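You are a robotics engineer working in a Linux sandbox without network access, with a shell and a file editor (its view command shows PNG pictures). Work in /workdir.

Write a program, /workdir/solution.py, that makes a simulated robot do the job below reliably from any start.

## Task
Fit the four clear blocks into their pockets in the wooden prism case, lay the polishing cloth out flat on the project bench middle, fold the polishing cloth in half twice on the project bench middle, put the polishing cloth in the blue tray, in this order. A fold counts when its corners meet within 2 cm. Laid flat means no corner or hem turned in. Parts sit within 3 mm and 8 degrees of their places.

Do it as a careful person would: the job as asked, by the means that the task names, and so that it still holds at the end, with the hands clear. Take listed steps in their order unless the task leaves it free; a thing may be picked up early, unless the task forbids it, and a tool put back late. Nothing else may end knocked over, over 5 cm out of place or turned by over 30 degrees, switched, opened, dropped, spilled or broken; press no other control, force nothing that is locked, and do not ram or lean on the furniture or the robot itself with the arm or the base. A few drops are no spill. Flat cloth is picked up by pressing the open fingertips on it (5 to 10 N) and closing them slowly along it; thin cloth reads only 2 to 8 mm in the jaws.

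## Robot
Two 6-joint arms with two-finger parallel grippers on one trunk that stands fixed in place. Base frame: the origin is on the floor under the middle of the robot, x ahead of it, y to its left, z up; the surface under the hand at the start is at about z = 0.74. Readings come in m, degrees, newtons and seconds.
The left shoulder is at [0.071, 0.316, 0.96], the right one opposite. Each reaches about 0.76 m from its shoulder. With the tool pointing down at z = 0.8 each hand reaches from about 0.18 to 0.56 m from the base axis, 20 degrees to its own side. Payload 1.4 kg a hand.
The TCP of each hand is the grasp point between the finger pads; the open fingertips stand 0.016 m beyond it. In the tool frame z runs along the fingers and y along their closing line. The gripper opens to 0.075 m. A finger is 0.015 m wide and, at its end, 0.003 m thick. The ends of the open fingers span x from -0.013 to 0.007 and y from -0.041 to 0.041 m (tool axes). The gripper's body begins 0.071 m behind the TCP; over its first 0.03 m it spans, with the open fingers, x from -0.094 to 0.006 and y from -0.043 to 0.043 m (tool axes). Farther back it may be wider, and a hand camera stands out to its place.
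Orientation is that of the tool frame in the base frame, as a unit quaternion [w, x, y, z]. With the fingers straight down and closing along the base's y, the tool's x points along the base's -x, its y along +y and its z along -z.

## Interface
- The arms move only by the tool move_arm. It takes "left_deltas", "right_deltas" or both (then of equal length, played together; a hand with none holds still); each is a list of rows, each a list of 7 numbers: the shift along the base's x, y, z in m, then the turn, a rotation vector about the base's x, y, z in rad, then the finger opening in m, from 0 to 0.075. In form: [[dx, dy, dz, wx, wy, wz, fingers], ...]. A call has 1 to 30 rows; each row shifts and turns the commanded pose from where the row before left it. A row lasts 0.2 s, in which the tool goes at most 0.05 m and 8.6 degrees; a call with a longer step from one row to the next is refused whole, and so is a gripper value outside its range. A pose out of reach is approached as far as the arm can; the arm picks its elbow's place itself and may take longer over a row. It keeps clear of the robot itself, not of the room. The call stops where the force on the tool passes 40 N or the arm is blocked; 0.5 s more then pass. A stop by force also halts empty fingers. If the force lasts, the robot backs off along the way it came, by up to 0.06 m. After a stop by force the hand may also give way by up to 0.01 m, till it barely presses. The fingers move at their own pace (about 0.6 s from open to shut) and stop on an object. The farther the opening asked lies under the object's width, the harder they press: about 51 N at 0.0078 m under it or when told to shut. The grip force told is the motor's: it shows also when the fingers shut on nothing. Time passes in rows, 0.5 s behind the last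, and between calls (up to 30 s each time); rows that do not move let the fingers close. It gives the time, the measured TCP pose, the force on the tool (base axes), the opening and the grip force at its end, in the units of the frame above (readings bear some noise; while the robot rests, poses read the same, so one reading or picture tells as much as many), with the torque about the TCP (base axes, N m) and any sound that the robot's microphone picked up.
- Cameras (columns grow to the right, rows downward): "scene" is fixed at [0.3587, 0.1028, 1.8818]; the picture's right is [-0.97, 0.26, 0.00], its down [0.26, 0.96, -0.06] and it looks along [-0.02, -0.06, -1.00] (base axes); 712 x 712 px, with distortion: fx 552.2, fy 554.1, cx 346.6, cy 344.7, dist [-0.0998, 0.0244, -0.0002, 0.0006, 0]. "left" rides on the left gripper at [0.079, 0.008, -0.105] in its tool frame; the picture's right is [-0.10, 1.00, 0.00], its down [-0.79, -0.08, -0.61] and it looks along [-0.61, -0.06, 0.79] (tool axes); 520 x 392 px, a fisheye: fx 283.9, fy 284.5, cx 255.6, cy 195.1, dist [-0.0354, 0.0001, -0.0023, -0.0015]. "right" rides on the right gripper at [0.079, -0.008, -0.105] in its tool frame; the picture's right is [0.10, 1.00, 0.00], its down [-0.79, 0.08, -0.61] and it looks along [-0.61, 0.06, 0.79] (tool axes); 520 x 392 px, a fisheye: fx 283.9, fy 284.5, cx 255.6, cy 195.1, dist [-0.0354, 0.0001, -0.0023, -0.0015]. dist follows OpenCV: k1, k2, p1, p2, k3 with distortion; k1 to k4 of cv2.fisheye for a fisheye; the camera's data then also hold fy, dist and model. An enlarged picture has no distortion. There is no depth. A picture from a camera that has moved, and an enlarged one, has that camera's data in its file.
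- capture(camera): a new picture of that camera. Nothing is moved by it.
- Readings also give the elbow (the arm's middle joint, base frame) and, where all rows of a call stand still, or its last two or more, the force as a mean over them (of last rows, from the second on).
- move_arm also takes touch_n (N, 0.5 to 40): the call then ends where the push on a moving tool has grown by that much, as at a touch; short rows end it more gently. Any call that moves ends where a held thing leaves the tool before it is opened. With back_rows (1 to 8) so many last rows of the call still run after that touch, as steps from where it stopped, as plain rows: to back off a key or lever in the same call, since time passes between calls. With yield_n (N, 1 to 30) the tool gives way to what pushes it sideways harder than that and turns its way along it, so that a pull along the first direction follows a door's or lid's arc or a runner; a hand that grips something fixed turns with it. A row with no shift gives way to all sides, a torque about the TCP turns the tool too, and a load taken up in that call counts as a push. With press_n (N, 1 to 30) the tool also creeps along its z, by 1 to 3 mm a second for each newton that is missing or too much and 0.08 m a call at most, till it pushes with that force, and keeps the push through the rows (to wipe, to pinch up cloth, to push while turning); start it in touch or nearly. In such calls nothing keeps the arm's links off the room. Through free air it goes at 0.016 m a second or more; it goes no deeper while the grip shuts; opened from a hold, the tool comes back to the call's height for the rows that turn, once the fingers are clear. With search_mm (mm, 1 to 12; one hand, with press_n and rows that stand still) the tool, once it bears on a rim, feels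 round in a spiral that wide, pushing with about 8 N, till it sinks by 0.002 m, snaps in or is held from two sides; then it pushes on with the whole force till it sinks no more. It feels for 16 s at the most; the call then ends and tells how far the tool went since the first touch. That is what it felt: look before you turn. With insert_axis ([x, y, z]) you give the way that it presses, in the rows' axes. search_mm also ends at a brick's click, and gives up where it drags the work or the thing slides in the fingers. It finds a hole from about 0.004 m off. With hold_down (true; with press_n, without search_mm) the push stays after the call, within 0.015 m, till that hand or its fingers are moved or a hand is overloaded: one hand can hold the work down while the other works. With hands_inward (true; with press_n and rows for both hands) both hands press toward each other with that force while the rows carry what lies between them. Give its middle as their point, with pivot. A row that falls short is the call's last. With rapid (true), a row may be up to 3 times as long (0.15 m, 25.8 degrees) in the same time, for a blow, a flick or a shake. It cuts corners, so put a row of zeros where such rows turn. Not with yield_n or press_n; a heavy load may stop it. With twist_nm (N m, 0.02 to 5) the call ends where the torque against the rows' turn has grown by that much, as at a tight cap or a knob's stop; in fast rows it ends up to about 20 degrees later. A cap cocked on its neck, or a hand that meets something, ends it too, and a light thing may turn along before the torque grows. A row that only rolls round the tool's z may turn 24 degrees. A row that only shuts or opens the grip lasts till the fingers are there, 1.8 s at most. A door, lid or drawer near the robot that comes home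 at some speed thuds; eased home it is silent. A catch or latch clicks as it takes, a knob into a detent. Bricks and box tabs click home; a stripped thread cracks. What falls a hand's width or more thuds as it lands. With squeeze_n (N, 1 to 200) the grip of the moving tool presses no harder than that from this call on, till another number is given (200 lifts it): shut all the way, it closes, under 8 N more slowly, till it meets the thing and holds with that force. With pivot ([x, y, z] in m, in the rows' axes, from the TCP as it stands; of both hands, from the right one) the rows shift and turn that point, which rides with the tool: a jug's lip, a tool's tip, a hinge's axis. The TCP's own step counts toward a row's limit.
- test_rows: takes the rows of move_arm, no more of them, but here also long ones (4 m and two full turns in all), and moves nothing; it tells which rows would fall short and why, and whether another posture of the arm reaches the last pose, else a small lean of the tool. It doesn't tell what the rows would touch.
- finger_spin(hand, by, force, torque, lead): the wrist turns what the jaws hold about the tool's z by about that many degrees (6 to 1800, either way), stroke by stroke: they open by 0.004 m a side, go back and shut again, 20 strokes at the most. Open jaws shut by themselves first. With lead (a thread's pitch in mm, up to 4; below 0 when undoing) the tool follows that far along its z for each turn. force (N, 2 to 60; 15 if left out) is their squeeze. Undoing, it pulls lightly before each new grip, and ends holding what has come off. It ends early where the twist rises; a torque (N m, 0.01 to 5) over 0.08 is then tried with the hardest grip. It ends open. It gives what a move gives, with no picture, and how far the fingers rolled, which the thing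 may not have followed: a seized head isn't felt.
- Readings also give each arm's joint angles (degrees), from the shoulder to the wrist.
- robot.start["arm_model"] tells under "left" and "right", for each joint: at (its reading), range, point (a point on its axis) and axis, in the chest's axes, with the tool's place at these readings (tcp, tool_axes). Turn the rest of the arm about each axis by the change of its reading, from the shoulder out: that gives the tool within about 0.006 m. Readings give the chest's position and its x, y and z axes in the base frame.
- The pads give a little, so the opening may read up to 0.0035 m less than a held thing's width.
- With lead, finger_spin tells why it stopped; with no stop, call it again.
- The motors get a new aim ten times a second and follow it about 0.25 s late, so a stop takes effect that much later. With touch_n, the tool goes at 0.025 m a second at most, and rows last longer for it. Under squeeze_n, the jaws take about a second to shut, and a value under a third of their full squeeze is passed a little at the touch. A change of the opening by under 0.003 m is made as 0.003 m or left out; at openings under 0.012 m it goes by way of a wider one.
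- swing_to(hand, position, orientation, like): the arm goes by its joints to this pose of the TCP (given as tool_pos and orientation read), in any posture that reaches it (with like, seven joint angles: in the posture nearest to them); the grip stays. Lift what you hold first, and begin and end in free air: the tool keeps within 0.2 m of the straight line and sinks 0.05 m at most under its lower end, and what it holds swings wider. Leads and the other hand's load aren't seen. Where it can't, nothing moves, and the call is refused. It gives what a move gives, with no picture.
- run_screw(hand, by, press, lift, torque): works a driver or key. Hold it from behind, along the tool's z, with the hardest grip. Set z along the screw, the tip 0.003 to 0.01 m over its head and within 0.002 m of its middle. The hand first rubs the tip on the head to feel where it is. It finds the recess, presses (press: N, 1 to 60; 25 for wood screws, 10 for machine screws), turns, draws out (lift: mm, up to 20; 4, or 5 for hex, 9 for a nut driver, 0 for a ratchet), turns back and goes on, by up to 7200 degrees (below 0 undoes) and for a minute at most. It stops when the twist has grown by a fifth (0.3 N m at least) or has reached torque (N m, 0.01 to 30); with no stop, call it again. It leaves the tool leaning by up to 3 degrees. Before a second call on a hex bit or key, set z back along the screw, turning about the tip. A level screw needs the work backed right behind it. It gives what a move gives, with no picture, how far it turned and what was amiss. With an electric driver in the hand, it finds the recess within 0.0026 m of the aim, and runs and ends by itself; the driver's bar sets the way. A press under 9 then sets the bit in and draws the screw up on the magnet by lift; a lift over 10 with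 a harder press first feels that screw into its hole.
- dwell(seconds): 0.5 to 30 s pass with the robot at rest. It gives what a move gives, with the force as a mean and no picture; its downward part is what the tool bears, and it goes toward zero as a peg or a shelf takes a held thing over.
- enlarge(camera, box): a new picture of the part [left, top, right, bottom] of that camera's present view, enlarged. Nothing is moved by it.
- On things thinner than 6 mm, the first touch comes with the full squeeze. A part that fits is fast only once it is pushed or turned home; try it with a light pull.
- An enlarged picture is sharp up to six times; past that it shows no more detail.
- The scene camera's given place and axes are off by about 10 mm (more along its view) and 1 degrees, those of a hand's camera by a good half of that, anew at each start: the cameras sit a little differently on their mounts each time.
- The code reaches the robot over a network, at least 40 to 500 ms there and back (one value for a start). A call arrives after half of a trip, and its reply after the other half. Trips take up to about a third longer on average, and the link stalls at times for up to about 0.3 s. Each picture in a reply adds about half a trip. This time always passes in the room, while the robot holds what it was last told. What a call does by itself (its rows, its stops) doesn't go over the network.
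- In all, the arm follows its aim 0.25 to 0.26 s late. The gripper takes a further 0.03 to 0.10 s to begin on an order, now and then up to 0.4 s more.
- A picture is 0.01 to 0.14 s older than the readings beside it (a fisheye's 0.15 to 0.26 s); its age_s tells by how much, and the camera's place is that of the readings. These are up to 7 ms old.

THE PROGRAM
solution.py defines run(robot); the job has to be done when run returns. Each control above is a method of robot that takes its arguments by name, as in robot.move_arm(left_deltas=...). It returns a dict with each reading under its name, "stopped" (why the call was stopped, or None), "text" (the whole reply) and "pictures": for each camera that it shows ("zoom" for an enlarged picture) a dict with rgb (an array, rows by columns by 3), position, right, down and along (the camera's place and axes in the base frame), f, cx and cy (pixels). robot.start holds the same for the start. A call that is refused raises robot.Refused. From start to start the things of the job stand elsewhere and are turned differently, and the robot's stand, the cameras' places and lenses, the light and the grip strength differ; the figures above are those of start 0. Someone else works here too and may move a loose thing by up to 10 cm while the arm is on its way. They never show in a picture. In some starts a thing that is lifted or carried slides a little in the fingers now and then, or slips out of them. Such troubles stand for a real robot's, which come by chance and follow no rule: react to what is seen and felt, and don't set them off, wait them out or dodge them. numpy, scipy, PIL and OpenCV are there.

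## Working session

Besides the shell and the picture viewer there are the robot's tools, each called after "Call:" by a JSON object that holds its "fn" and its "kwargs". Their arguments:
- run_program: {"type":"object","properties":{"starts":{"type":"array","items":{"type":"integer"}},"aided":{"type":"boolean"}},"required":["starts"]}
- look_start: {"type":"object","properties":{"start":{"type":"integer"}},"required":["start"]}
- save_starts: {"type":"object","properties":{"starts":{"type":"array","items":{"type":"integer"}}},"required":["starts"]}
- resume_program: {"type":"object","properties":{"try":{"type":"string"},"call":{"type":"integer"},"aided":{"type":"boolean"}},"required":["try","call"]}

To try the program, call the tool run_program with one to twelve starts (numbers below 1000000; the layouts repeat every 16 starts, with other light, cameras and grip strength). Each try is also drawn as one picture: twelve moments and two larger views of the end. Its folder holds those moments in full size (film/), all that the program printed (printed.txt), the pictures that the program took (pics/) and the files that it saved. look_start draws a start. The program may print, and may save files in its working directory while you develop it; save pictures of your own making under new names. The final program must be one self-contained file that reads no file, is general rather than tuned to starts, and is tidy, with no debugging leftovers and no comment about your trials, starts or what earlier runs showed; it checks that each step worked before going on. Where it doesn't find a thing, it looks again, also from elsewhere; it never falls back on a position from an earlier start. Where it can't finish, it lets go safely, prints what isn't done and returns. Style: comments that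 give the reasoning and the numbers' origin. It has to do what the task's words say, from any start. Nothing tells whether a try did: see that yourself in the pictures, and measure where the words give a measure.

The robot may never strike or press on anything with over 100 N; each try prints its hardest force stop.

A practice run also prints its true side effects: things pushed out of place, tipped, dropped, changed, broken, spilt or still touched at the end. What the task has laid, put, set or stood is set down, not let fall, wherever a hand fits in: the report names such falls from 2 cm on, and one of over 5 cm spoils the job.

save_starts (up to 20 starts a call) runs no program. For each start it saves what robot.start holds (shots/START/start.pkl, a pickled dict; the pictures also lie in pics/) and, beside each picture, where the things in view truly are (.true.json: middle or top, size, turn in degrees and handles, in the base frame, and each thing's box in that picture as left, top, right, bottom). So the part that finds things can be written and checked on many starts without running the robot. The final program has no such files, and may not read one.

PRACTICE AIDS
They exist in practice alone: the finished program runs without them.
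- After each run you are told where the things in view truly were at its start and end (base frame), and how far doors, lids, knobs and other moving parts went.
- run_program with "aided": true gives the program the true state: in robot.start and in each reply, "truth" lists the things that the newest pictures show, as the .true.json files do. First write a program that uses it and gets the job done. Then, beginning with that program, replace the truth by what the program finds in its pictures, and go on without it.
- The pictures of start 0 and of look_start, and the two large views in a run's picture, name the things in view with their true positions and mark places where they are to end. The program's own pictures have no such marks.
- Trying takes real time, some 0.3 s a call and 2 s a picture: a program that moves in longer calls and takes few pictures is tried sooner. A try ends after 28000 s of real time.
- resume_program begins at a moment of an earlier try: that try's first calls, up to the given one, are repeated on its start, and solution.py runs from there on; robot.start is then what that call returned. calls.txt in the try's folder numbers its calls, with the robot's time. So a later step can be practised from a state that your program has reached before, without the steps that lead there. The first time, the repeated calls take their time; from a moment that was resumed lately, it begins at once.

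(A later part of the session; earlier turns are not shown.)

```bash
cd /workdir; cat src/h_setup.py; sed -n 1,200p src/i_blockjob.py
```

```text
# ---------------------------------------------------------------------------
# Getting to know the place
# ---------------------------------------------------------------------------

CASE = CaseShape()
CLOTH_RED = 0.21      # the cloth's redness is 0.43 over the bench's, the sheen on its folds' 0.25, the board's 0.13
THING_NAMES = {CASE: "case", TRAY: "tray", BOARD: "board"}


def blobs_in(mask, least, step):
    """The mask's separate parts of at least this area (m2), the largest first."""
    labels, count = ndimage.label(mask)
    areas = np.bincount(labels.ravel())[1:] * step ** 2
    return [labels == i + 1 for i in np.argsort(-areas) if areas[i] >= least]


def hull_of(points):
    """The anticlockwise convex outline of level points, without its finest corners."""
    hull = cv2.convexHull(np.asarray(points[:, :2], np.float32))
    return cv2.approxPolyDP(hull, 0.002, True)[:, 0].astype(float)


class Place:
    """The robot at its bench: travel through free air, and what the scene camera tells."""

    def __init__(self, rig):
        self.rig = rig
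        front, left = find_bench_corner(rig.scene)
        self.room = Room(front, left - 0.04)        # before calibration the wall may be 4 cm nearer

    def travel(self, hand, T, grip=None):
        """Takes a hand to T through free air; says whether it got there."""
        way = free_way(self.room, hand, hand.aim, T)
        return self.rig.play({hand: way}, None if grip is None else {hand: grip}) is None

    def park(self, board_in_view=False):
        """Takes both hands to their resting poses, the right one first if the left is to turn inward."""
        goals = {hand: resting_pose(hand, board_in_view and hand is self.rig.left) for hand in self.rig.hands[::-1]}
        for attempt in range(3):
            ways = {hand: free_way(self.room, hand, hand.aim, T) for hand, T in goals.items()
                    if np.linalg.norm(gap(hand.aim, T)[:3]) > 0.03}
            if attempt or board_in_view:
                for hand, way in ways.items():
                    self.rig.play({hand: way})
            elif ways:
                self.rig.play(ways)

    def bench_map(self, view, z=BENCH_Z + 0.02):
        """The bench within the arms' reach, as a map, with its log colours less the bare bench's."""
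        room = self.room
        plan = Plan(view, (room.front - 0.04, room.left - 1.2), (room.front + 0.66, room.left), 0.002, z)
        logs = np.log(cv2.GaussianBlur(plan.rgb, (0, 0), 1) + 8)
        plan.bare = np.median(logs[plan.seen & (plan.xy[..., 0] > room.front + 0.03)], 0)
        plan.logs = logs - plan.bare
        return plan

    def find(self, shape, view=None):
        """The case, tray or board by the scene camera: its pose and an enlarged view, or None."""
        view, room = view or self.rig.look(), self.room
        yaws = np.arange(0, {CASE: 360, TRAY: 90, BOARD: 180}[shape], 6) * DEG
        roughs = search_for(view, shape, (room.front - 0.08, room.left - 1.25), (room.front + 0.66, room.left + 0.04), yaws)
        T = max((fit_shape(shape, rough, [view], (0.01, 0.006, 0.004), LEVEL) for rough in roughs[:3]), key=lambda fit: fit[1])[0]
        zoom = self.rig.look(None, ball(T[:3, 3], shape.radius + 0.025))
        T, share = sight(zoom, shape, T, 0.02)
        log('find', THING_NAMES[shape], T[:3, 3], yaw_of(T) / DEG, share)
        return (T, zoom) if share > 0.4 else None

    def enter(self, shape, T):
        """Notes where the case, tray or board stands."""
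        T = level_pose(*T[:2, 3], BENCH_Z, yaw_of(T))
        self.room.things[THING_NAMES[shape]] = (CASE.box if shape is CASE else shape, T)
        return T

    def pose_of(self, shape):
        return self.room.things[THING_NAMES[shape]][1]

    def study(self, shape, visits):
        """Sightings of a thing for the calibration; `visits` lists (hand, how many views, from how far).
        They are taken again if the thing was moved meanwhile."""
        found = self.find(shape) or self.find(shape)
        for _ in range(3):
            if not found:
                break
            T, view = found
            sightings = [(None, view, shape, inverse(view.T) @ T)]
            T = self.enter(shape, T)
            for hand, count, distances in visits:
                poses = viewpoints_round(self.room, hand, T[:3, 3], distances)
                for outlook in spread_out(hand, poses, count) if poses else []:
                    self.travel(hand, outlook)
                    view = self.rig.look(hand)
                    seen, share = sight(view, shape, T, 0.06)
                    if share > 0.6:
                        sightings.append((hand, view, shape, inverse(view.T) @ seen))
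                self.park()
            found = self.find(shape)
            if found and np.linalg.norm((found[0] - T)[:2, 3]) < 0.003:
                return sightings
        raise Trouble(f"the {THING_NAMES[shape]} can't be made out")

    def get_ready(self):
        rig, sightings = self.rig, []
        self.park()
        for shape, visits in ((TRAY, [(rig.right, 6, (0.3, 0.38)), (rig.left, 3, (0.32, 0.42))]),
                              (CASE, [(rig.left, 7, (0.24, 0.3))])):
            sightings += self.study(shape, visits)
            things = {shape: self.pose_of(shape) for _, _, shape, _ in sightings}
            errors = calibrate(rig, things, sightings)
            log('calibrated', len(sightings), (errors * 1e3).round(1))
            for thing, T in things.items():
                self.enter(thing, T)
            self.room.front, self.room.left = find_bench_corner(rig.look())

    def survey(self):
        """With the arms out of the way, notes all that stands on the bench. Gives the bench's map."""
        self.park(board_in_view=True)
        view, things = self.rig.look(), self.room.things
        for shape, name in THING_NAMES.items():
            if name in things and fit_shape(shape, things[name][1], [view], (0.003,), LEVEL * 1e-4)[1] > 0.55:
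                continue        # it is where it was
            found = self.find(shape, view)
            if found:
                self.enter(shape, found[0])
        plan = self.bench_map(view)
        red, green, blue = plan.logs.transpose(2, 0, 1)
        plan.taken = plan.covered(apply(self.pose_of(TRAY), at_height(widened(TRAY.outline, 0.006), 0)))
        case = plan.covered(apply(self.pose_of(CASE), at_height(widened(CASE.box.outline, 0.006), 0)))
        x, y = (plan.xy - (self.room.front, self.room.left)).transpose(2, 0, 1)
        grey = ndimage.binary_closing(red < -0.22, iterations=3)
        # The cloth is far redder than the bench, and the shirt beside the wall far bluer.
        # The grey tub stands in the far right corner, and goes on where the shelves hide it.
        for name, mask, height, onward in (("cloth", red - green > CLOTH_RED, 0.075, 0), ("shirt", blue - red > 0.55, 0.09, 0),
                                           ("tub", grey & (abs(x - 0.41) < 0.08) & (abs(y + 0.97) < 0.17), 0.13, 0.15)):
            things.pop(name, None)
            for blob in blobs_in(ndimage.binary_opening(mask & ~plan.taken & ~case, iterations=2), 0.001, plan.step)[:1]:
                outline = hull_of(np.r_[plan.xy[blob], plan.xy[blob] + (onward, 0)])
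                things[name] = Prism(outline - outline.mean(0), 0, height), level_pose(*outline.mean(0), BENCH_Z, 0)
                plan.taken |= ndimage.binary_dilation(plan.covered(outline), iterations=5)
        return plan


# ---------------------------------------------------------------------------
# Fitting the blocks into the case
# ---------------------------------------------------------------------------

def at_rest(name, T, views):
    """A block that lies within 6 degrees of flat on a face lies flat, on the bench or on the board."""
    normals = np.r_[at_height(BLOCKS[name].normals, 0), [EZ, -EZ]] @ T[:3, :3].T
    lowest = normals[normals[:, 2].argmin()]
    if lowest[2] > -math.cos(6 * DEG):
        return T
    T = pose(turn(np.cross(lowest, -EZ)) @ T[:3, :3], T[:3, 3])
    foot = lowest_of(name, T)
    level = min(BENCH_Z + vec(0, BOARD_HEIGHT), key=lambda z: abs(z - foot - 0.001))
    return fit_shape(BLOCKS[name], raised(T, level - foot), views, (0.002, 0.001, 0.0008), LEVEL)[0]


# The headings, in each block's frame, in which it has a corner or a round side to go first.
LEADS = {"triangle": vec(90, 210, 330) * DEG, "half-round": vec(90, 60, 120, 225, 315) * DEG,
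         "oblong": vec(45, 135, 225, 315) * DEG, "round": np.arange(0, 360, 45) * DEG}
DEPTH = CASE.FOAM - CASE.FLOOR


class BlockJob:
    """The case and the blocks stand on the left, where only the left arm reaches."""

    def __init__(self, place):
        self.place, self.rig, self.room, self.hand = place, place.rig, place.room, place.rig.left
        self.random = np.random.default_rng(0)
        self.loose = {}
        self.case_home = place.pose_of(CASE)[:3, 3]

    # What lies where

    def pocket(self, name):
        """The pose of a block that is seated."""
        return self.place.pose_of(CASE) @ pose(None, (*CASE.POCKETS[name], CASE.FLOOR + BLOCK_HEIGHT / 2))

    def note(self, name, T):
        """Notes where a loose block lies; T is None if that isn't known."""
        CASE.filled.discard(name)
        self.loose.pop(name, None)
        self.room.things.pop(name, None)
        if T is not None:
            self.loose[name], self.room.things[name] = T, (BLOCKS[name], T)

    def note_seated(self, *names):
        """Notes these blocks as seated, and all seated ones as lying where the case is now."""
        CASE.filled.update(names)
        for name in CASE.filled:
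            self.loose.pop(name, None)
            self.room.things[name] = BLOCKS[name], self.pocket(name)

    def spots(self, plan):
        """Where loose blocks seem to lie: small patches that are greener than the bench, and not dark."""
        red, green, _ = plan.logs.transpose(2, 0, 1)
        x, y = plan.xy.transpose(2, 0, 1)
        mask = ((green - red > 0.055) & (green > -0.6) & plan.seen & ~plan.taken
                & (x > self.room.front + 0.002) & (x < self.room.front + 0.53) & (y < self.room.left - 0.015))
        for name in CASE.filled:
            mask &= ~plan.covered(apply(self.pocket(name), at_height(widened(OUTLINES[name], 0.005), 0)))
        spots = []
        for blob in blobs_in(ndimage.binary_opening(mask, iterations=3), 0.00035, plan.step):
            points = plan.xy[blob].astype(np.float32)
            count = int(len(points) * plan.step ** 2 / 0.0029) + 1       # blocks that touch show as one patch
            if count <= 3:
                spots += list(cv2.kmeans(points, count, None, (cv2.TERM_CRITERIA_MAX_ITER, 20, 0), 3, cv2.KMEANS_PP_CENTERS)[2])
        spots = [(np.linalg.norm(spot - self.hand.shoulder[:2]), vec(*spot, plan.z)) for spot in spots]
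        return [spot for reach, spot in sorted(spots, key=lambda item: item[0]) if reach < 0.72]

    def close_views(self, spot, radius, distance):
        """Enlarged views of a spot from two sides."""
        poses = (viewpoints_round(self.room, self.hand, spot, (distance,))
                 or viewpoints_round(self.room, self.hand, spot, (distance + 0.08, distance + 0.16)))
        views = []
        for T in spread_out(self.hand, poses, 2) if poses else []:
            self.place.travel(self.hand, T, OPEN)
            views.append(self.rig.look(self.hand, ball(spot, radius)))
        return views

    def take_stock(self):
        """Finds the loose blocks. Those that still lie where they were need no second look."""
        spots = self.spots(self.place.survey())
        self.note_seated()
        for name, T in list(self.loose.items()):
            others = [spot for spot in spots if np.linalg.norm((spot - T[:3, 3])[:2]) > 0.015]
            if len(others) == len(spots):
                self.note(name, None)
            spots = others
        missing = [name for name in BLOCKS if name not in self.loose and name not in CASE.filled]
        spots = spots[:len(missing) + 1] if missing else []
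        log('stock', missing, spots)
        from_above = [self.rig.look(None, ball(spot, 0.09)) for spot in spots]
        seen = []
        for spot, view in zip(spots, from_above):
            views = [view] + self.close_views(spot, 0.05, 0.24)
            levels = (CASE.FLOOR, CASE.FOAM) if self.room.within("case", spot) > 0 else (0, BOARD_HEIGHT)
            seen.append((views, identify(missing, spot, levels, views, self.random)))
            log(' spot', spot, {n: round(float(s), 2) for n, (s, _) in seen[-1][1].items()})
        shares = np.array([[found[name][0] for name in missing] for _, found in seen]).reshape(len(seen), len(missing))
        for i, j in zip(*linear_sum_assignment(shares, maximize=True)):
            name, (views, found) = missing[j], seen[i]
            T = found[name][1]
            if shares[i, j] > 0.42:
                self.note(name, T if self.room.within("case", T[:3, 3]) > 0 else at_rest(name, T, views))

    def inspect(self, names):
        """Looks from two sides whether these blocks are seated: their tops must be where they belong
        against the case in the same pictures. Gives the names of those that aren't."""
        views = self.close_views(self.place.pose_of(CASE)[:3, 3] + 0.02 * EZ, 0.125, 0.26)
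        self.note_seated(*names)
        for i, view in enumerate(views):
            T, share = sight(view, CASE, self.place.pose_of(CASE), 0.11)
            log('  inspect case', round(share, 2), gap(self.place.pose_of(CASE), T) * S6)
            if i == 0 and share > 0.5:
                self.place.enter(CASE, T)
            view.T = self.place.pose_of(CASE) @ inverse(T) @ view.T
        amiss = []
        for name in names:
            seated = self.pocket(name)
            T, share = fit_shape(BLOCK_TOPS[name], seated, views, (0.004, 0.002, 0.0012, 0.0008), vec(0.001, 0.001, 0.003, 0.05, 0.05, 0.05))
            log('  inspect', name, round(share, 2), gap(seated, T) * S6)
            if share < 0.55 or abs(T[2, 3] - seated[2, 3]) > 0.003 or T[2, 2] < math.cos(7 * DEG):
                amiss.append(name)
                self.note(name, None)
        self.note_seated()
        return amiss

    def refit(self, name, T, view, spreads, strays, axes=np.eye(3)):
        """A block's pose near T in one view, and the share of its edges that were found. The fit keeps
        to `spreads`; where that fails, the block is first sought in the directions `strays`."""
        fit = fit_shape(BLOCKS[name], T, [view], (0.004, 0.003, 0.002, 0.0012, 0.0008), spreads, axes)
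        if fit[1] > 0.65:
            return fit
        stages = stages_for([view], T[:3, 3])
        rough = best_pose(name, T[None, :3, :3], T[None, :3, 3], [view], stages, self.random, strays, axes)[0]
        return max(fit, fit_shape(BLOCKS[name], rough, [view], (0.002, 0.0012, 0.0008), spreads, axes), key=lambda fit: fit[1])

    # Taking and carrying

    def highest_over(self, T):
        """The pose up to 6 cm above T from which the hand can travel, as far as it is in reach."""
        poses = [raised(T, dz) for dz in np.arange(0, 0.061, 0.01)]
        return ([T] + list(itertools.takewhile(self.hand.reaches, poses)))[-1]

    def let_go(self, opening):
        rig, hand = self.rig, self.hand
        rig.set_grip(hand, opening, rows=2)
        clear = shifted(hand.aim, way_out(hand.aim) * 0.04)
        rig.move(hand, clear, self.highest_over(clear), speed=0.1)

    def holds(self, grasp):
        """The pads give, so the opening may read 3.5 mm short of the block."""
        return -0.005 < self.hand.opening - grasp.width < 0.002

    def pick(self, name, move):
        """Takes a block; gives its pose in the tool's frame, or None."""
        rig, hand, block = self.rig, self.hand, self.loose[name]
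        self.note(name, None)
        grasp = block @ move.grasp.tool
        hover = shifted(grasp, way_out(grasp) * 0.04)
        self.place.travel(hand, self.highest_over(hover), move.opening)
        rig.move(hand, hover)
        view = rig.look(hand, ball(block[:3, 3], 0.045))
        seen, share = self.refit(name, block, view, vec(0.003, 0.003, 2e-4, 0.01, 0.01, 0.1), vec(1, 1, 0, 0, 0, 1))
        log(rig.robot.n, 'hover', name, round(share, 2), gap(block, seen) * S6)
        if share < 0.4 or np.linalg.norm(gap(block, seen)[:3]) > 0.008:
            return None         # someone has moved it
        grasp = seen @ move.grasp.tool
        rig.home_in(hand, shifted(grasp, way_out(grasp) * 0.018), grasp)
        log(rig.robot.n, 'down', gap(grasp, hand.at) * S6)
        if np.linalg.norm(gap(grasp, hand.at)[:3]) > 0.006:
            return None
        # The jaws centre the block and turn it square to them; the rest of the error stays.
        miss, y = gap(move.grasp.tool, inverse(seen) @ hand.at), move.grasp.tool[:3, 1]
        held = inverse(nudged(move.grasp.tool, np.r_[miss[:3] - y * (miss[:3] @ y), y * (miss[3:] @ y)]))
        rig.set_grip(hand, move.grasp.width - 0.009, rows=3)
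        log(rig.robot.n, 'gripped', hand.opening, move.grasp.width)
        return held if self.holds(move.grasp) else None

    def carry(self, name, held, goal):
        """Takes a held block up, across and down to its pose `goal`, as low as the things on the way allow."""
        hand, start = self.hand, self.hand.aim
        end = goal @ inverse(held)
        points = np.r_[apply(held, BLOCKS[name].corners), finger_points(hand.opening)]

        def lifted(T, height):
            return raised(T, max(0, height - apply(T, points)[:, 2].min()))

        for height in BENCH_Z + CARRY_HEIGHT + vec(0, 0.012, 0.025, 0.045):
            across = [lifted(T, height) for T in sweep(hand, lifted(start, height), lifted(end, height), 0.13)]
            if all(self.room.clearance(apply(T, points)) > 0.006 and self.room.body_clearance(hand, T) > 0.005 for T in across):
                break
        way = line(start, lifted(start, height), 0.08) + across
        if way[-1][2, 3] > end[2, 3] + 0.001:
            way += line(way[-1], end, 0.08)
        return self.rig.play({hand: eased(start, way)}) is None

    def lay_down(self, name, held, goal):
```

```bash
cd /workdir; sed -n 200,400p src/i_blockjob.py; cat src/j_cloth.py
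```

```text
    def lay_down(self, name, held, goal):
        """Sets a held block down a little above its goal, so that it isn't pressed into the bench."""
        return self.carry(name, held, raised(goal, 0.002))

    def set_aside(self, name, held):
        """Lays a held block down on a free spot, the way up that it has in the hand."""
        block = self.hand.aim @ held
        for _, spot in Planner(self.room, self.hand, name).free_spots(block[:3, 3]):
            swing = heading(spot - self.hand.shoulder) - heading(block[:3, 3] - self.hand.shoulder)
            goal = pose(turn(EZ * swing) @ block[:3, :3], spot)
            goal = raised(goal, spot[2] - lowest_of(name, goal))
            if self.hand.reaches(goal @ inverse(held)):
                self.lay_down(name, held, goal)
                return

    # Seating

    def look_at_case(self, name, held):
        """From over the pocket: notes where the case is now, and gives the block's pose in the hand."""
        rig, hand, case = self.rig, self.hand, self.place.pose_of(CASE)
        view = rig.look(hand, ball((hand.at @ held)[:3, 3], 0.05))
        # One view tells depth poorly, so the block is taken to have slid down rather than away.
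        seen, share = self.refit(name, hand.at @ held, view, vec(3e-4, 3e-4, 6e-4, 0.04, 0.04, 0.04), vec(0.6, 0.6, 1, 1, 1, 1))
        log(rig.robot.n, 'in hand', round(share, 2), gap(hand.at @ held, seen) * S6)
        rig.robot.note('fit', name=name, T=seen, what='held')
        if share > 0.45:
            held = inverse(hand.at) @ seen
        view = rig.look(hand)
        outline = np.round(view.project(apply(hand.at @ held, BLOCKS[name].corners * 1.1))).astype(np.int32)
        cv2.fillConvexPoly(view.blind, cv2.convexHull(outline), 1)
        T, share = fit_shape(CASE, case, [view], (0.008, 0.005, 0.003, 0.002, 0.0012), vec(0.02, 0.02, 0.002, 0.005, 0.005, 0.2))
        log(rig.robot.n, 'case', round(share, 2), gap(case, T) * S6)
        if share < 0.5:
            return held, False
        self.place.enter(CASE, T)
        self.note_seated()
        return held, True

    def slide_in(self, name, held, goal, lead):
        """The pockets leave 1 mm of play and the arm is good to 2. So the block comes down tilted and
        4 mm short, with its corner toward `lead` dipping into the pocket, and slides on until the walls
        have guided it home; the light case gives way a little. Says whether the block sank."""
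        rig, hand = self.rig, self.hand

        def tool(forward_by, height, tilt=5 * DEG):
            T = pose(turn(np.cross(EZ, lead) * tilt) @ goal[:3, :3], goal[:3, 3])
            T = raised(T, BENCH_Z + CASE.FOAM + height - lowest_of(name, T))
            return shifted(T, lead * (forward_by + math.sin(tilt) * BLOCK_HEIGHT / 2)) @ inverse(held)

        miss = rig.home_in(hand, tool(-0.004, 0.012), tool(-0.004, 0.002))
        log(rig.robot.n, 'low', gap(tool(-0.004, 0.002), hand.at) * S6)
        steps = [tool(-0.004, -0.007), tool(0.007, -0.01), tool(0.003, -DEPTH - 0.004, 0)]
        rig.move(hand, *(shifted(T, -miss) for T in steps), speed=0.02)
        home = goal @ inverse(held)
        log(rig.robot.n, 'in', gap(home, hand.at) * S6, hand.force, lead)
        if hand.at[2, 3] - home[2, 3] > 0.002:      # it may only be canted: rock it under a light push
            rock = [nudged(raised(hand.aim, -0.006), np.r_[0.004 * along(a), 0.035 * along(a + math.pi / 2) + 0.04 * math.sin(a) * EZ])
                    for a in np.arange(0, 720, 60) * DEG]
            rig.play({hand: rock + [hand.aim] * 2})
            log(rig.robot.n, 'rocked', gap(home, hand.at) * S6, hand.force)
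        return hand.at[2, 3] - home[2, 3] < 0.003

    def seat(self, name, move, held):
        """Puts a held block into its pocket; says whether it sank."""
        rig, hand = self.rig, self.hand
        way_round, tried = inverse(self.pocket(name)) @ move.goal, []
        for _ in range(4):
            over = raised(self.pocket(name) @ way_round, CARRY_HEIGHT - CASE.FLOOR)
            if not self.carry(name, held, over) or not self.holds(move.grasp):
                return False
            held, found = self.look_at_case(name, held)
            goal = self.pocket(name) @ way_round
            drift = self.place.pose_of(CASE)[:3, 3] - self.case_home
            leads = []
            for angle in LEADS[name]:
                lead = goal[:3, :3] @ along(angle)
                tilted = pose(turn(np.cross(EZ, lead) * 5 * DEG) @ goal[:3, :3], goal[:3, 3] + 0.012 * EZ) @ inverse(held)
                slack = spare(hand.joints(tilted))
                if found and slack > 0 and hand.reaches(goal @ inverse(held), margin=0):
                    leads.append((max(0, 1 - slack / (8 * DEG)) + max(0, 1 - self.room.body_clearance(hand, tilted) / 0.01)
                                  + 30 * lead @ drift + tried.count(angle) + 0.4 * (name == "half-round") * (angle != 90 * DEG), angle))
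            if not leads:
                break
            tried.append(min(leads)[1])
            if self.slide_in(name, held, goal, goal[:3, :3] @ along(tried[-1])):
                return self.holds(move.grasp)
        if self.holds(move.grasp):
            self.set_aside(name, held)
        return False

    def draw_case_nearer(self):
        """Where a pocket is at the edge of the arm's reach, draws the case 3 cm toward the shoulder:
        with the shut fingers in an empty pocket, or by a block that is seated."""
        rig, hand, case = self.rig, self.hand, self.place.pose_of(CASE)
        pull = -0.03 * along(heading(case[:3, 3] - hand.shoulder))
        handles = []
        for name in BLOCKS:
            pocket = self.pocket(name)
            # Pulled off its middle, the case also turns.
            turning = 40 * abs(cross2(unit(pull), pocket[:3, 3] - case[:3, 3])) - 20 * unit(pull) @ (pocket[:3, 3] - case[:3, 3])
            if name in CASE.filled:
                planner = Planner(self.room, hand, name)
                handles += [(cost + turning, pocket @ grasp.tool, opening, grasp.width - 0.009, 0.002)
                            for cost, grasp, opening in planner.picks(pocket, [g for g in grasps_for(name) if g.seats])[:1]]
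            else:
                for lean in vec(10, 20, 30) * DEG:
                    R = tool_axes(heading(-pull), lean)
                    T = pose(R, pocket[:3, 3] - 0.009 * EZ - R @ vec(0.0025, 0, TIP))
                    handles.append((pose_cost(self.room, hand, T, 0, ("case",)) + turning, T, 0, 0, 0.012))
        cost, T, opening, grip, slack = min(handles, key=lambda handle: handle[0])
        log('draw case', cost, T[:3, 3])
        if cost < math.inf:
            self.place.travel(hand, self.highest_over(raised(T, 0.04)), opening)
            rig.home_in(hand, raised(T, 0.02), T)
            rig.set_grip(hand, grip, rows=2)
            rig.move(hand, shifted(hand.aim, pull + unit(pull) * slack), speed=0.03)
            rig.move(hand, shifted(hand.aim, -unit(pull) * 0.004))
            self.let_go(opening)
        self.place.survey()
        self.note_seated()

    def hardest_pocket(self):
        """The cost of seating a block in the least handy of the empty pockets."""
        return max(min([cost for cost, _ in Planner(self.room, self.hand, name).seating_grasps(self.pocket(name))], default=math.inf)
                   for name in BLOCKS if name not in CASE.filled)

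    def work(self):
        """Goes on until all four blocks are seen to be seated."""
        drawn = 0
        for _ in range(16):
            if len(CASE.filled) == len(BLOCKS) and not self.inspect(list(BLOCKS)):
                return
            if len(self.loose) + len(CASE.filled) < len(BLOCKS):
                self.take_stock()
            sunk = [name for name, T in self.loose.items() if np.linalg.norm(gap(self.pocket(name), T)[:3]) < 0.004]
            if sunk:
                lying = {name: self.loose[name] for name in sunk}
                for name in self.inspect(sunk):
                    self.note(name, lying[name])
                if len(CASE.filled) == len(BLOCKS):
                    continue
            hardest = self.hardest_pocket()
            log('hardest', hardest)
            if hardest > (1e9 if drawn else 4.2) and drawn < 3:
                drawn += 1
                self.draw_case_nearer()
                continue
            options = [(moves[0], name) for name, T in self.loose.items()
                       for moves in [Planner(self.room, self.hand, name).moves(T, self.pocket(name))] if moves]
            log('options', [(name, round(float(m.cost), 1), m.seats) for m, name in options])
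            if not options:
                self.loose.clear()      # look at them anew
                continue
            # A block that lies on the case is in the others' way.
            move, name = min(options, key=lambda option: option[0].cost - 9 * (self.room.within("case", self.loose[option[1]][:3, 3]) > 0))
            held = self.pick(name, move)
            if held is not None and not move.seats:
                self.lay_down(name, held, move.goal)
            elif held is not None and self.seat(name, move, held):
                self.note_seated(name)
            self.let_go(move.opening if held is None else move.grasp.width + 0.007)
        raise Trouble("these blocks aren't in their pockets: " + ", ".join(BLOCKS.keys() - CASE.filled))


# ---------------------------------------------------------------------------
# Seeing the cloth
# ---------------------------------------------------------------------------

SIDE = 0.35

Tip = namedtuple("Tip", "place inward clean")      # clean: from 0 to 1, how like a corner of the cloth it is


def redness(rgb):
    return np.log((rgb[..., 0] + 8) / (rgb[..., 1] + 8))


def line_through(points):
    """The line that fits the points: their middle, its direction from first to last, and how far they stray."""
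    middle = points.mean(0)
    _, spreads, axes = np.linalg.svd(points - middle, full_matrices=False)
    return middle, axes[0] * np.sign(axes[0] @ (points[-1] - points[0])), spreads[1] / math.sqrt(len(points))


class Lie:
    """How the cloth lies, by its outline seen from above."""

    def __init__(self, view, low, high, bare=0.05):
        """`bare` is the redness of the bench."""
        self.bounds, self.bare = (low, high), bare
        self.plan, mask = self.cloth_in(view)
        plan = self.plan
        self.cloth_at_first = mask
        core = blobs_in(ndimage.binary_opening(mask, iterations=5), 0.003, plan.step)
        if not core:
            raise Trouble("the cloth can't be seen")
        self.mask = ndimage.binary_fill_holes(ndimage.binary_dilation(core[0], iterations=15, mask=ndimage.binary_opening(mask)))
        contour = max(cv2.findContours(self.mask.astype(np.uint8), cv2.RETR_EXTERNAL, cv2.CHAIN_APPROX_NONE)[0], key=len)
        if cv2.contourArea(contour, oriented=True) < 0:
            contour = np.ascontiguousarray(contour[::-1])
        self.rim = plan.place(contour[:, 0])        # anticlockwise
        self.vertices = plan.place(cv2.approxPolyDP(contour, 5, True)[:, 0])
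        self.share = self.mask.sum() * plan.step ** 2 / SIDE ** 2
        self.middle = plan.xy[self.mask].mean(0)
        self.depths = cv2.distanceTransform(self.mask.astype(np.uint8), cv2.DIST_L2, 5) * plan.step

    def cloth_in(self, view):
        plan = Plan(view, *self.bounds, 0.001, BENCH_Z + 0.002)
        return plan, plan.seen & (redness(cv2.GaussianBlur(plan.rgb, (0, 0), 0.8)) > self.bare + CLOTH_RED)

    def strayed(self, view):
        """The area of cloth that a later view shows outside this outline; parts of it may be hidden."""
        outside = self.cloth_in(view)[1] & ~ndimage.binary_dilation(self.cloth_at_first, iterations=3)
        return ndimage.binary_opening(outside).sum() * self.plan.step ** 2

    def depth(self, points):
        """How far points lie inside the outline; 0 outside."""
        return sample(self.depths, (np.asarray(points)[..., :2] - self.plan.low) / self.plan.step)

    def rim_from(self, point):
        return np.roll(self.rim, -np.linalg.norm(self.rim - point, axis=1).argmin(), 0)

    def tips(self):
        """The pointed places of the outline. At a corner of the cloth two straight hems meet squarely."""
        tips = []
        for point in self.vertices:
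            rim = self.rim_from(point)
            (a, onward, stray_a), (b, back, stray_b) = line_through(rim[6:55]), line_through(rim[-6:-55:-1])
            angle = (heading(back) - heading(onward)) % (2 * math.pi)
            if 0 < angle < 145 * DEG:
                meeting = a + onward * cross2(b - a, back) / cross2(onward, back)
                blunt = np.linalg.norm(rim - meeting, axis=1).min()
                clean = math.exp(-((angle - 90 * DEG) / (22 * DEG)) ** 2 - ((stray_a + stray_b) / 0.005) ** 2 - (blunt / 0.011) ** 2)
                tips.append(Tip(meeting if blunt < 0.005 else point, unit(onward + back), clean))
        return tips

    def bulge(self, a, b):
        """How far the shorter stretch of the outline between two of its points strays from a straight line."""
        rim = self.rim_from(a)
        end = np.linalg.norm(rim - b, axis=1).argmin()
        return min(np.abs(cross2(part - a, unit(b - a))).max() for part in (rim[:end + 1], rim[end:]))

    def quadrangle(self):
        """The four corners (anticlockwise) at which lines along the outline's sides meet, and how far
        that figure and the outline are apart at the worst place."""
        corners = cv2.boxPoints(cv2.minAreaRect(self.rim.astype(np.float32))).astype(float)
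        corners = corners[::int(np.sign(cross2(corners[1] - corners[0], corners[2] - corners[1])))]
        for _ in range(3):
            lines = []
            for a, b in zip(corners, np.roll(corners, -1, 0)):
                nearest = cdist(np.linspace(a, b, 41)[4:-4], self.rim).argmin(1)
                lines.append(line_through(self.rim[nearest])[:2])
            corners = np.array([p + u * cross2(q - p, v) / (cross2(u, v) + 1e-9) for (p, u), (q, v) in zip(lines[-1:] + lines, lines)])
        return corners, self.shortfall(corners)

    def full_square(self):
        """The corners (anticlockwise) of the cloth's full square, laid along as much of the outline as can be."""
        def misfit(placing):
            beyond = np.abs((self.rim[::4] - placing[:2]) @ turn(EZ * placing[2])[:2, :2]).max(1) - SIDE / 2
            return (np.minimum(np.abs(beyond), 0.008) + np.maximum(beyond, 0) / 2).mean()

        placings = []
        for yaw in np.arange(0, 90, 1.5) * DEG:
            axes = turn(EZ * yaw)[:2, :2]
            flush = np.array([(self.rim @ axes).min(0) + SIDE / 2 + 0.002, (self.rim @ axes).max(0) - SIDE / 2 - 0.002])
            placings += [np.r_[axes @ middle, yaw] for middle in itertools.product(*flush.T)]
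        first = min(placings, key=misfit)
        best = minimize(misfit, first, method="Nelder-Mead", options={"initial_simplex": first + np.r_[np.zeros((1, 3)), np.diag([0.003, 0.003, 0.02])]}).x
        return np.array([best[:2] + along(best[2] + angle * DEG)[:2] * SIDE / math.sqrt(2) for angle in (45, 135, 225, 315)])

    def shortfall(self, corners):
        """How far a figure with these corners and the outline are apart at the worst place."""
        apart = cdist(np.linspace(corners, np.roll(corners, -1, 0), 100).reshape(-1, 2), self.rim)
        return max(apart.min(0).max(), apart.min(1).max())


def side_lengths(corners):
    return np.linalg.norm(np.roll(corners, -1, 0) - corners, axis=1)


def halving_line(corners, direction):
    """The middles of the two opposite sides whose connection runs most nearly in this direction."""
    middles = at_height((corners + np.roll(corners, -1, 0)) / 2, BENCH_Z)
    first = max(range(4), key=lambda i: unit(middles[i - 2] - middles[i]) @ along(direction))
    return middles[first], middles[first - 2]
```

```bash
cd /workdir; cat src/k_clothhands.py
```

```text
# ---------------------------------------------------------------------------
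# Handling cloth. Moves are given for the fingertips; the hands lean as their reach demands.
# ---------------------------------------------------------------------------

FINGERTIP = vec(0.004, 0, TIP)
PINCH_SPAN = 0.04       # a narrower pinch often fails to raise a pleat in this cloth
PINCH_FORCE = 8.0

# Where the fingertips are to be. `roll` tips the wrist to the right of `facing`; `lean` is free if not given.
Goal = namedtuple("Goal", "tip facing roll lean", defaults=(0.0, None))


def fingertip(T):
    return apply(T, FINGERTIP)


def tip_pose(goal, facing, lean):
    R = turn(along(facing) * goal.roll) @ tool_axes(facing, lean)
    return pose(R, goal.tip - R @ FINGERTIP)


def goal_of(T):
    facing, roll = wrap(heading(T[:3, 1]) - math.pi / 2), math.asin(T[2, 1])
    return Goal(fingertip(T), facing, roll, math.atan2(T[:3, 2] @ along(facing), -T[2, 2] / math.cos(roll)))


def stance_of(T):
    return vec(*goal_of(T)[1::2])


class ClothHands:
    def __init__(self, place):
        self.place, self.rig, self.room = place, place.rig, place.room
        self.facing_play = 30 * DEG     # how freely a hand may turn off the facing of its goal
        self.missed = []                # where pinches came up empty since the cloth was last laid

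    def strain(self, hand, goal, stance, other=None):
        """How awkward a stance (facing, lean) is at a goal; from 50 on it can't be taken.
        `other` is the bulk of the other arm."""
        T = tip_pose(goal, *stance)
        q = hand.joints(T)
        margins = vec((spare(q) - 2 * DEG) / (12 * DEG), self_clearance(q) / 0.02,
                      (self.room.body_clearance(hand, T) - 0.005) / 0.02,
                      1 if other is None else (space_between(hand.bulk(T), other) - 0.015) / 0.04)
        leaning = (stance[1] - 10 * DEG) / (40 * DEG) if goal.lean is None else (stance[1] - goal.lean) / (8 * DEG)
        return ((wrap(stance[0] - goal.facing) / self.facing_play) ** 2 + leaning ** 2
                + 3 * (np.maximum(0, 1 - margins) ** 2).sum() + 50 * (margins.min() < 0))

    def best_stance(self, hand, goal, near=None, other=None):
        """(strain, stance) at a goal; the search starts from the stance `near`."""
        def best_of(stances):
            return min((self.strain(hand, goal, stance, other), *stance) for stance in stances)

        best = best_of([(goal.facing, goal.lean or 0.0)] + ([] if near is None else [near]))
        if best[0] > 50 or near is None:
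            best = min(best, best_of(itertools.product(goal.facing + vec(-50, -25, 0, 25, 50) * DEG, np.arange(-16, 90, 11) * DEG)))
        for step in vec(8, 4, 2) * DEG:
            while (nearby := best_of(best[1:] + step * np.array([[1, 0], [-1, 0], [0, 1], [0, -1]])))[0] < best[0]:
                best = nearby
        return best[0], vec(*best[1:])

    def poses_for(self, goals, near=None):
        """The summed strain and the tool poses for {hand: goal}, with the arms clear of each other."""
        stances, strains = {hand: near and stance_of(near[hand]) for hand in goals}, {}
        bulks = {}
        for hand in list(goals) * len(goals):
            other = next((bulk for owner, bulk in bulks.items() if owner is not hand), None)
            strains[hand], stances[hand] = self.best_stance(hand, goals[hand], stances[hand], other)
            bulks[hand] = hand.bulk(tip_pose(goals[hand], *stances[hand]))
            if len(bulks) == 2 and space_between(*bulks.values()) > 0.055:
                break
        return sum(strains.values()), {hand: tip_pose(goals[hand], *stances[hand]) for hand in goals}

    def steady(self, stations):
        """A hand that changes its lean twists what it has pinched. Finds for each hand the way round and the one
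        lean that suit all stations best; gives the strain, and the stations with that filled in."""
        options = {}
        for hand in stations[0]:
            rated = []
            for sense, lean in itertools.product((1, -1), np.arange(-20, 46, 5) * DEG):
                goals = [Goal(tip, facing + (sense < 0) * math.pi, roll * sense, lean) for tip, facing, roll, _ in (s[hand] for s in stations)]
                rated.append((sum(self.strain(hand, goal, goal[1::2]) for goal in goals) + (lean / (60 * DEG)) ** 2, goals))
            options[hand] = [(strain, goals, [hand.bulk(tip_pose(goal, *goal[1::2])) for goal in goals])
                             for strain, goals in sorted(rated, key=lambda option: option[0])[:12]]

        def together(pair):
            spaces = [space_between(*bulks) for bulks in zip(*(option[2] for option in pair))] if len(pair) == 2 else []
            return sum(option[0] for option in pair) + sum(3 * max(0, 1 - (space - 0.015) / 0.04) ** 2 + 50 * (space < 0.015) for space in spaces)

        best = min(itertools.product(*options.values()), key=together)
        return together(best), [dict(zip(options, goals)) for goals in zip(*(option[1] for option in best))]

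    def lead(self, *stations, speed=0.12):
        """Leads hands together through stations, each {hand: goal}. Says whether they got there."""
        hands = list(stations[0])
        poses, ways = {hand: hand.aim for hand in hands}, {hand: [] for hand in hands}
        last = np.array([np.hstack(goal_of(hand.aim)[:3]) for hand in hands])
        for station in stations:
            end = np.array([np.hstack(station[hand][:3]) for hand in hands])
            end[:, 3] = last[:, 3] + wrap(end[:, 3] - last[:, 3])
            pieces = int(max(np.linalg.norm((end - last)[:, :3], axis=1).max() / 0.06, np.abs(end - last)[:, 3].max() / (15 * DEG))) + 1
            for marks in np.linspace(last, end, pieces + 1)[1:]:
                strain, onward = self.poses_for({hand: Goal(mark[:3], *mark[3:], station[hand].lean) for hand, mark in zip(hands, marks)}, poses)
                if strain > 50:
                    log('  strained', marks.ravel(), [stance_of(T) / DEG for T in onward.values()])
                rows = max(rows_needed(poses[hand], onward[hand], speed) for hand in hands)
                for hand in hands:
                    ways[hand] += line(poses[hand], onward[hand], rows=rows)
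                poses = onward
            last = end
        return self.follow({hand: eased(hand.aim, way) for hand, way in ways.items()})

    def follow(self, ways):
        """Plays ways to their end. The robot stops when a pleat settles in the jaws just as when it slips out;
        the hands go on in both cases, and the next picture tells how the cloth lies."""
        for _ in range(4):
            stopped = self.rig.play(ways)
            if stopped:
                log('  STOP', stopped, [l for l in self.rig.robot.last['text'].split('\n') if 'row' in l], [hand.opening for hand in ways])
            if not stopped or "left the" not in stopped:
                break
            row = np.argmin(sum(np.array([np.linalg.norm(gap(hand.at, T)[:3]) for T in way]) for hand, way in ways.items()))
            ways = {hand: way[row:] for hand, way in ways.items()}
        return not stopped

    def grip_for(self, hand, lie, point, facing):
        """(strain, pose) of the pinch nearest to a point of the outline that has both fingertips 8 mm inside it."""
        spots = at_height(box_points((-0.06, -0.06, 0), (0.06, 0.06, 0), (61, 61, 1))[:, :2] + point[:2], BENCH_Z)
        # Leaning as far as the bench allows, a hand reaches 0.63 m from its shoulder.
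        costs = np.linalg.norm(spots[:, :2] - point[:2], axis=1) + 3 * np.maximum(0, np.linalg.norm((spots - hand.shoulder)[:, :2], axis=1) - 0.63)
        for place in self.missed:
            costs += np.maximum(0, 0.02 - np.linalg.norm(spots[:, :2] - place, axis=1)) * 2
        tip, stance = spots[np.argmin(costs + (lie.depth(spots) < 0.015))], None
        for _ in range(2):
            strain, stance = self.best_stance(hand, Goal(tip, facing), stance)
            across = along(stance[0] + math.pi / 2) * (PINCH_SPAN / 2 + 0.0015)
            tip = spots[np.argmin(costs + 20 * np.maximum(0, 0.008 - np.minimum(lie.depth(spots + across), lie.depth(spots - across))))]
        T = tip_pose(Goal(tip, facing), *stance)
        blocked = self.room.clearance(apply(raised(T, 0.004), finger_points(PINCH_SPAN)), bench=False) < 0.003
        return strain + 50 * (blocked or lie.depth(tip[None])[0] < 0.004), T

    def holds(self, hand):
        """Shut on nothing the jaws read 0; one pleat of this cloth reads 1.6 mm."""
        return hand.opening > 0.0007

    def hover(self, poses, span=PINCH_SPAN):
        """Takes hands through free air to just over their pinches."""
        goals = {hand: goal_of(raised(T, 0.085))._replace(lean=None) for hand, T in poses.items()}
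        over = self.poses_for(goals, poses)[1]
        if self.rig.play({hand: free_way(self.room, hand, hand.aim, T) for hand, T in over.items()}, dict.fromkeys(over, span)):
            log('  STOP hover', [l for l in self.rig.robot.last['text'].split('\n') if 'row' in l])  #dev
            for hand in [*over, *over]:     # the arms were in each other's way
                self.place.travel(hand, over[hand], span)

    def pinch(self, poses, force=PINCH_FORCE):
        """Presses the open fingertips on the cloth and shuts them slowly; says whether they all hold it."""
        rig, poses = self.rig, dict(poses)
        self.lead({hand: goal_of(raised(T, 0.035)) for hand, T in poses.items()}, {hand: goal_of(raised(T, 0.012)) for hand, T in poses.items()})
        ways = {}
        for hand, T in poses.items():
            log('   miss', (gap(raised(T, 0.012), hand.at) * S6).round(1))
            poses[hand] = T = shifted(T, -np.clip(gap(hand.aim, hand.at)[:3], -0.004, 0.004) * vec(1, 1, 0))
            ways[hand] = line(hand.aim, T, rows=2) + line(T, hand.pressing(T, force), rows=3)
        if rig.play({hand: way + way[-1:] * 9 for hand, way in ways.items()}, {hand: hand.grip * np.r_[np.ones(6), np.linspace(1, 0, 8)] for hand in ways}):
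            log('  STOP pinch', rig.robot.last['stopped'])
            rig.play({hand: way[-1:] * 4 for hand, way in ways.items()}, {hand: np.linspace(hand.opening, 0, 4) for hand in ways})
        for hand, T in poses.items():
            log('  ', rig.robot.n, hand.side, 'shut', (gap(T, hand.at) * S6).round(1), 'F', hand.force, hand.opening, rig.robot.last[hand.side + '_grasp_force'], (stance_of(T) / DEG).round())
        self.follow({hand: line(hand.aim, T, rows=2) + [raised(T, 0.012)] for hand, T in poses.items()})
        log('   up', [hand.opening for hand in poses])
        return all(map(self.holds, poses))

    def shut_anew(self, hand, shift):
        """Sometimes a flat piece of the cloth stands between the jaws like a strut, and what lies under it is
        not held. Opened a little and shut again, `shift` farther along the pleat, the jaws work it down."""
        start = hand.aim
        T = shifted(start, along(goal_of(start).facing) * shift + (BENCH_Z + 0.003 - fingertip(start)[2]) * EZ)
        way = line(start, T, rows=2) + [hand.pressing(T, 3)] * 9
        self.rig.play({hand: way}, {hand: np.r_[0, 0, 0, [0.018] * 3, 0.012, 0.006, 0, 0, 0]})
        self.follow({hand: line(hand.aim, T, rows=2) + [start]})
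        log('   anew', hand.side, hand.opening)  #dev

    def undo_pinch(self, outward, span=PINCH_SPAN):
        """Sets pinched cloth down and opens the jaws while they press on it, which pulls the pleat flat.
        Each hand gives way in its direction `outward`, so that its inner finger stays where it is."""
        if any(fingertip(hand.aim)[2] > BENCH_Z + 0.03 for hand in outward):
            return self.let_go(*outward)
        ways, jaws = {}, np.r_[0, 0, 0, np.linspace(0.014, span + 0.004, 5), [span + 0.004] * 5]
        for hand, direction in outward.items():
            T = raised(hand.aim, BENCH_Z - fingertip(hand.aim)[2])
            across = T[:3, 1] * (T[:3, 1] @ direction)
            steps = [shifted(T, across * opening / 2) for opening in jaws[2:9]]
            ways[hand] = [T, hand.pressing(T, PINCH_FORCE / 2)] + [hand.pressing(step, PINCH_FORCE) for step in steps]
            ways[hand] += [steps[-1]] + line(steps[-1], raised(steps[-1], 0.04), rows=3)
        if self.rig.play(ways, {hand: jaws for hand in ways}):
            log('  STOP undo', self.rig.robot.last['stopped'])
            self.let_go(*outward, span=span)

    def stretch(self, span):
        """Moves the hands apart till the cloth between them is taut, which shows as their lag behind their
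        aims (about 2 N at 6 mm each). Gives the distance of the fingertips with that pull eased."""
        left, right = self.rig.hands
        apart = unit(fingertip(left.aim) - fingertip(right.aim))
        while True:
            distance = (fingertip(left.at) - fingertip(right.at)) @ apart
            lag = (fingertip(left.aim) - fingertip(right.aim)) @ apart - distance
            if lag > 0.012 or distance > 1.4 * SIDE or not (self.holds(left) and self.holds(right)):
                return distance - 0.25 * lag
            step = 0.009 + max(0, span - distance) / 2
            if not self.lead({hand: goal_of(shifted(hand.aim, apart * hand.sign * step)) for hand in (left, right)}, speed=0.08):
                return distance

    def let_go(self, *hands, span=PINCH_SPAN):
        """Opens the jaws and draws the fingers out along themselves."""
        self.rig.play({hand: [hand.aim] * 4 for hand in hands}, {hand: np.linspace(0.014, span, 4) for hand in hands})
        self.lead({hand: goal_of(shifted(hand.aim, 0.02 * EZ - 0.04 * hand.aim[:3, 2])) for hand in hands})

    def stroke(self, hand, T, outward, strokes, force):
        """Presses the fingertips on cloth at T and works the jaws while one finger stays where it is and the
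        other moves `outward`. `strokes` lists the openings gone through, in steps of about 6 mm."""
        side = np.sign(T[:3, 1] @ outward)
        self.hover({hand: T}, strokes[0])
        self.lead({hand: goal_of(raised(T, 0.035))}, {hand: goal_of(raised(T, 0.016))})
        goal, steps, jaws = goal_of(T), [], []
        for start, end in zip(strokes, strokes[1:]):
            # Tipped by 0.8 degrees, the wrist puts most of its push on the finger that stays.
            goal = goal._replace(roll=side * np.sign(end - start) * 0.8 * DEG)
            openings = np.linspace(start, end, round(abs(end - start) / 0.006) + 1)
            steps += [tip_pose(goal._replace(tip=goal.tip + side * T[:3, 1] * abs(opening - start) / 2), goal.facing, goal.lean)
                      for opening in [*openings, end]]
            goal, jaws = goal._replace(tip=fingertip(steps[-1])), [*jaws, *openings, end]
        pressed = [hand.pressing(step, force) for step in steps]
        way = line(hand.aim, steps[0], rows=2) + line(steps[0], pressed[0], rows=2) + pressed + line(steps[-1], raised(steps[-1], 0.04), rows=4)
        self.rig.play({hand: way}, {hand: np.r_[jaws[:1] * 4, jaws, jaws[-1:] * 4]})

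    def across(self, tips, direction):
        """The strain and the hand and its pose for the first of these places, with the jaws closing in this direction."""
        self.facing_play = 8 * DEG
        strain, stations = min((self.steady([{hand: Goal(tip, heading(direction) + math.pi / 2)} for tip in tips])
                                for hand in self.rig.hands), key=lambda option: option[0])
        return strain, *self.poses_for(stations[0])[1].popitem()

    def shove(self, grips, middle, to, turned):
        """Slides and turns folded cloth under the open fingertips; its plies hold to each other better than
        to the bench. `grips` gives each hand its goal on the cloth, whose `middle` is to go `to`."""
        self.facing_play = 5 * DEG
        reach = max(np.linalg.norm(goal.tip - middle) for goal in grips.values())
        count = int(max(abs(turned) / (4.5 * DEG), (np.linalg.norm(to - middle) + abs(turned) * reach) / 0.014)) + 1
        steps = []
        for share in np.arange(count + 1) / count:
            carried = pose(turn(EZ * turned * share), middle + (to - middle) * share + 0.004 * EZ)
            goals = {hand: Goal(apply(carried, goal.tip - middle), goal.facing + turned * share) for hand, goal in grips.items()}
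            steps.append(self.poses_for(goals, steps[-1] if steps else None)[1])
        self.hover(steps[0], OPEN)
        self.lead({hand: goal_of(raised(T, 0.014)) for hand, T in steps[0].items()})
        ways = {}
        for hand in grips:
            pressed = [hand.pressing(step[hand], 7) for step in steps]
            ways[hand] = (line(hand.aim, steps[0][hand], rows=2) + line(steps[0][hand], pressed[0], rows=3) + pressed[1:] + pressed[-1:]
                          + line(steps[-1][hand], raised(steps[-1][hand], 0.04), rows=4))
        self.follow(ways)
        log(' shove', [hand.side for hand in grips], turned / DEG)
```

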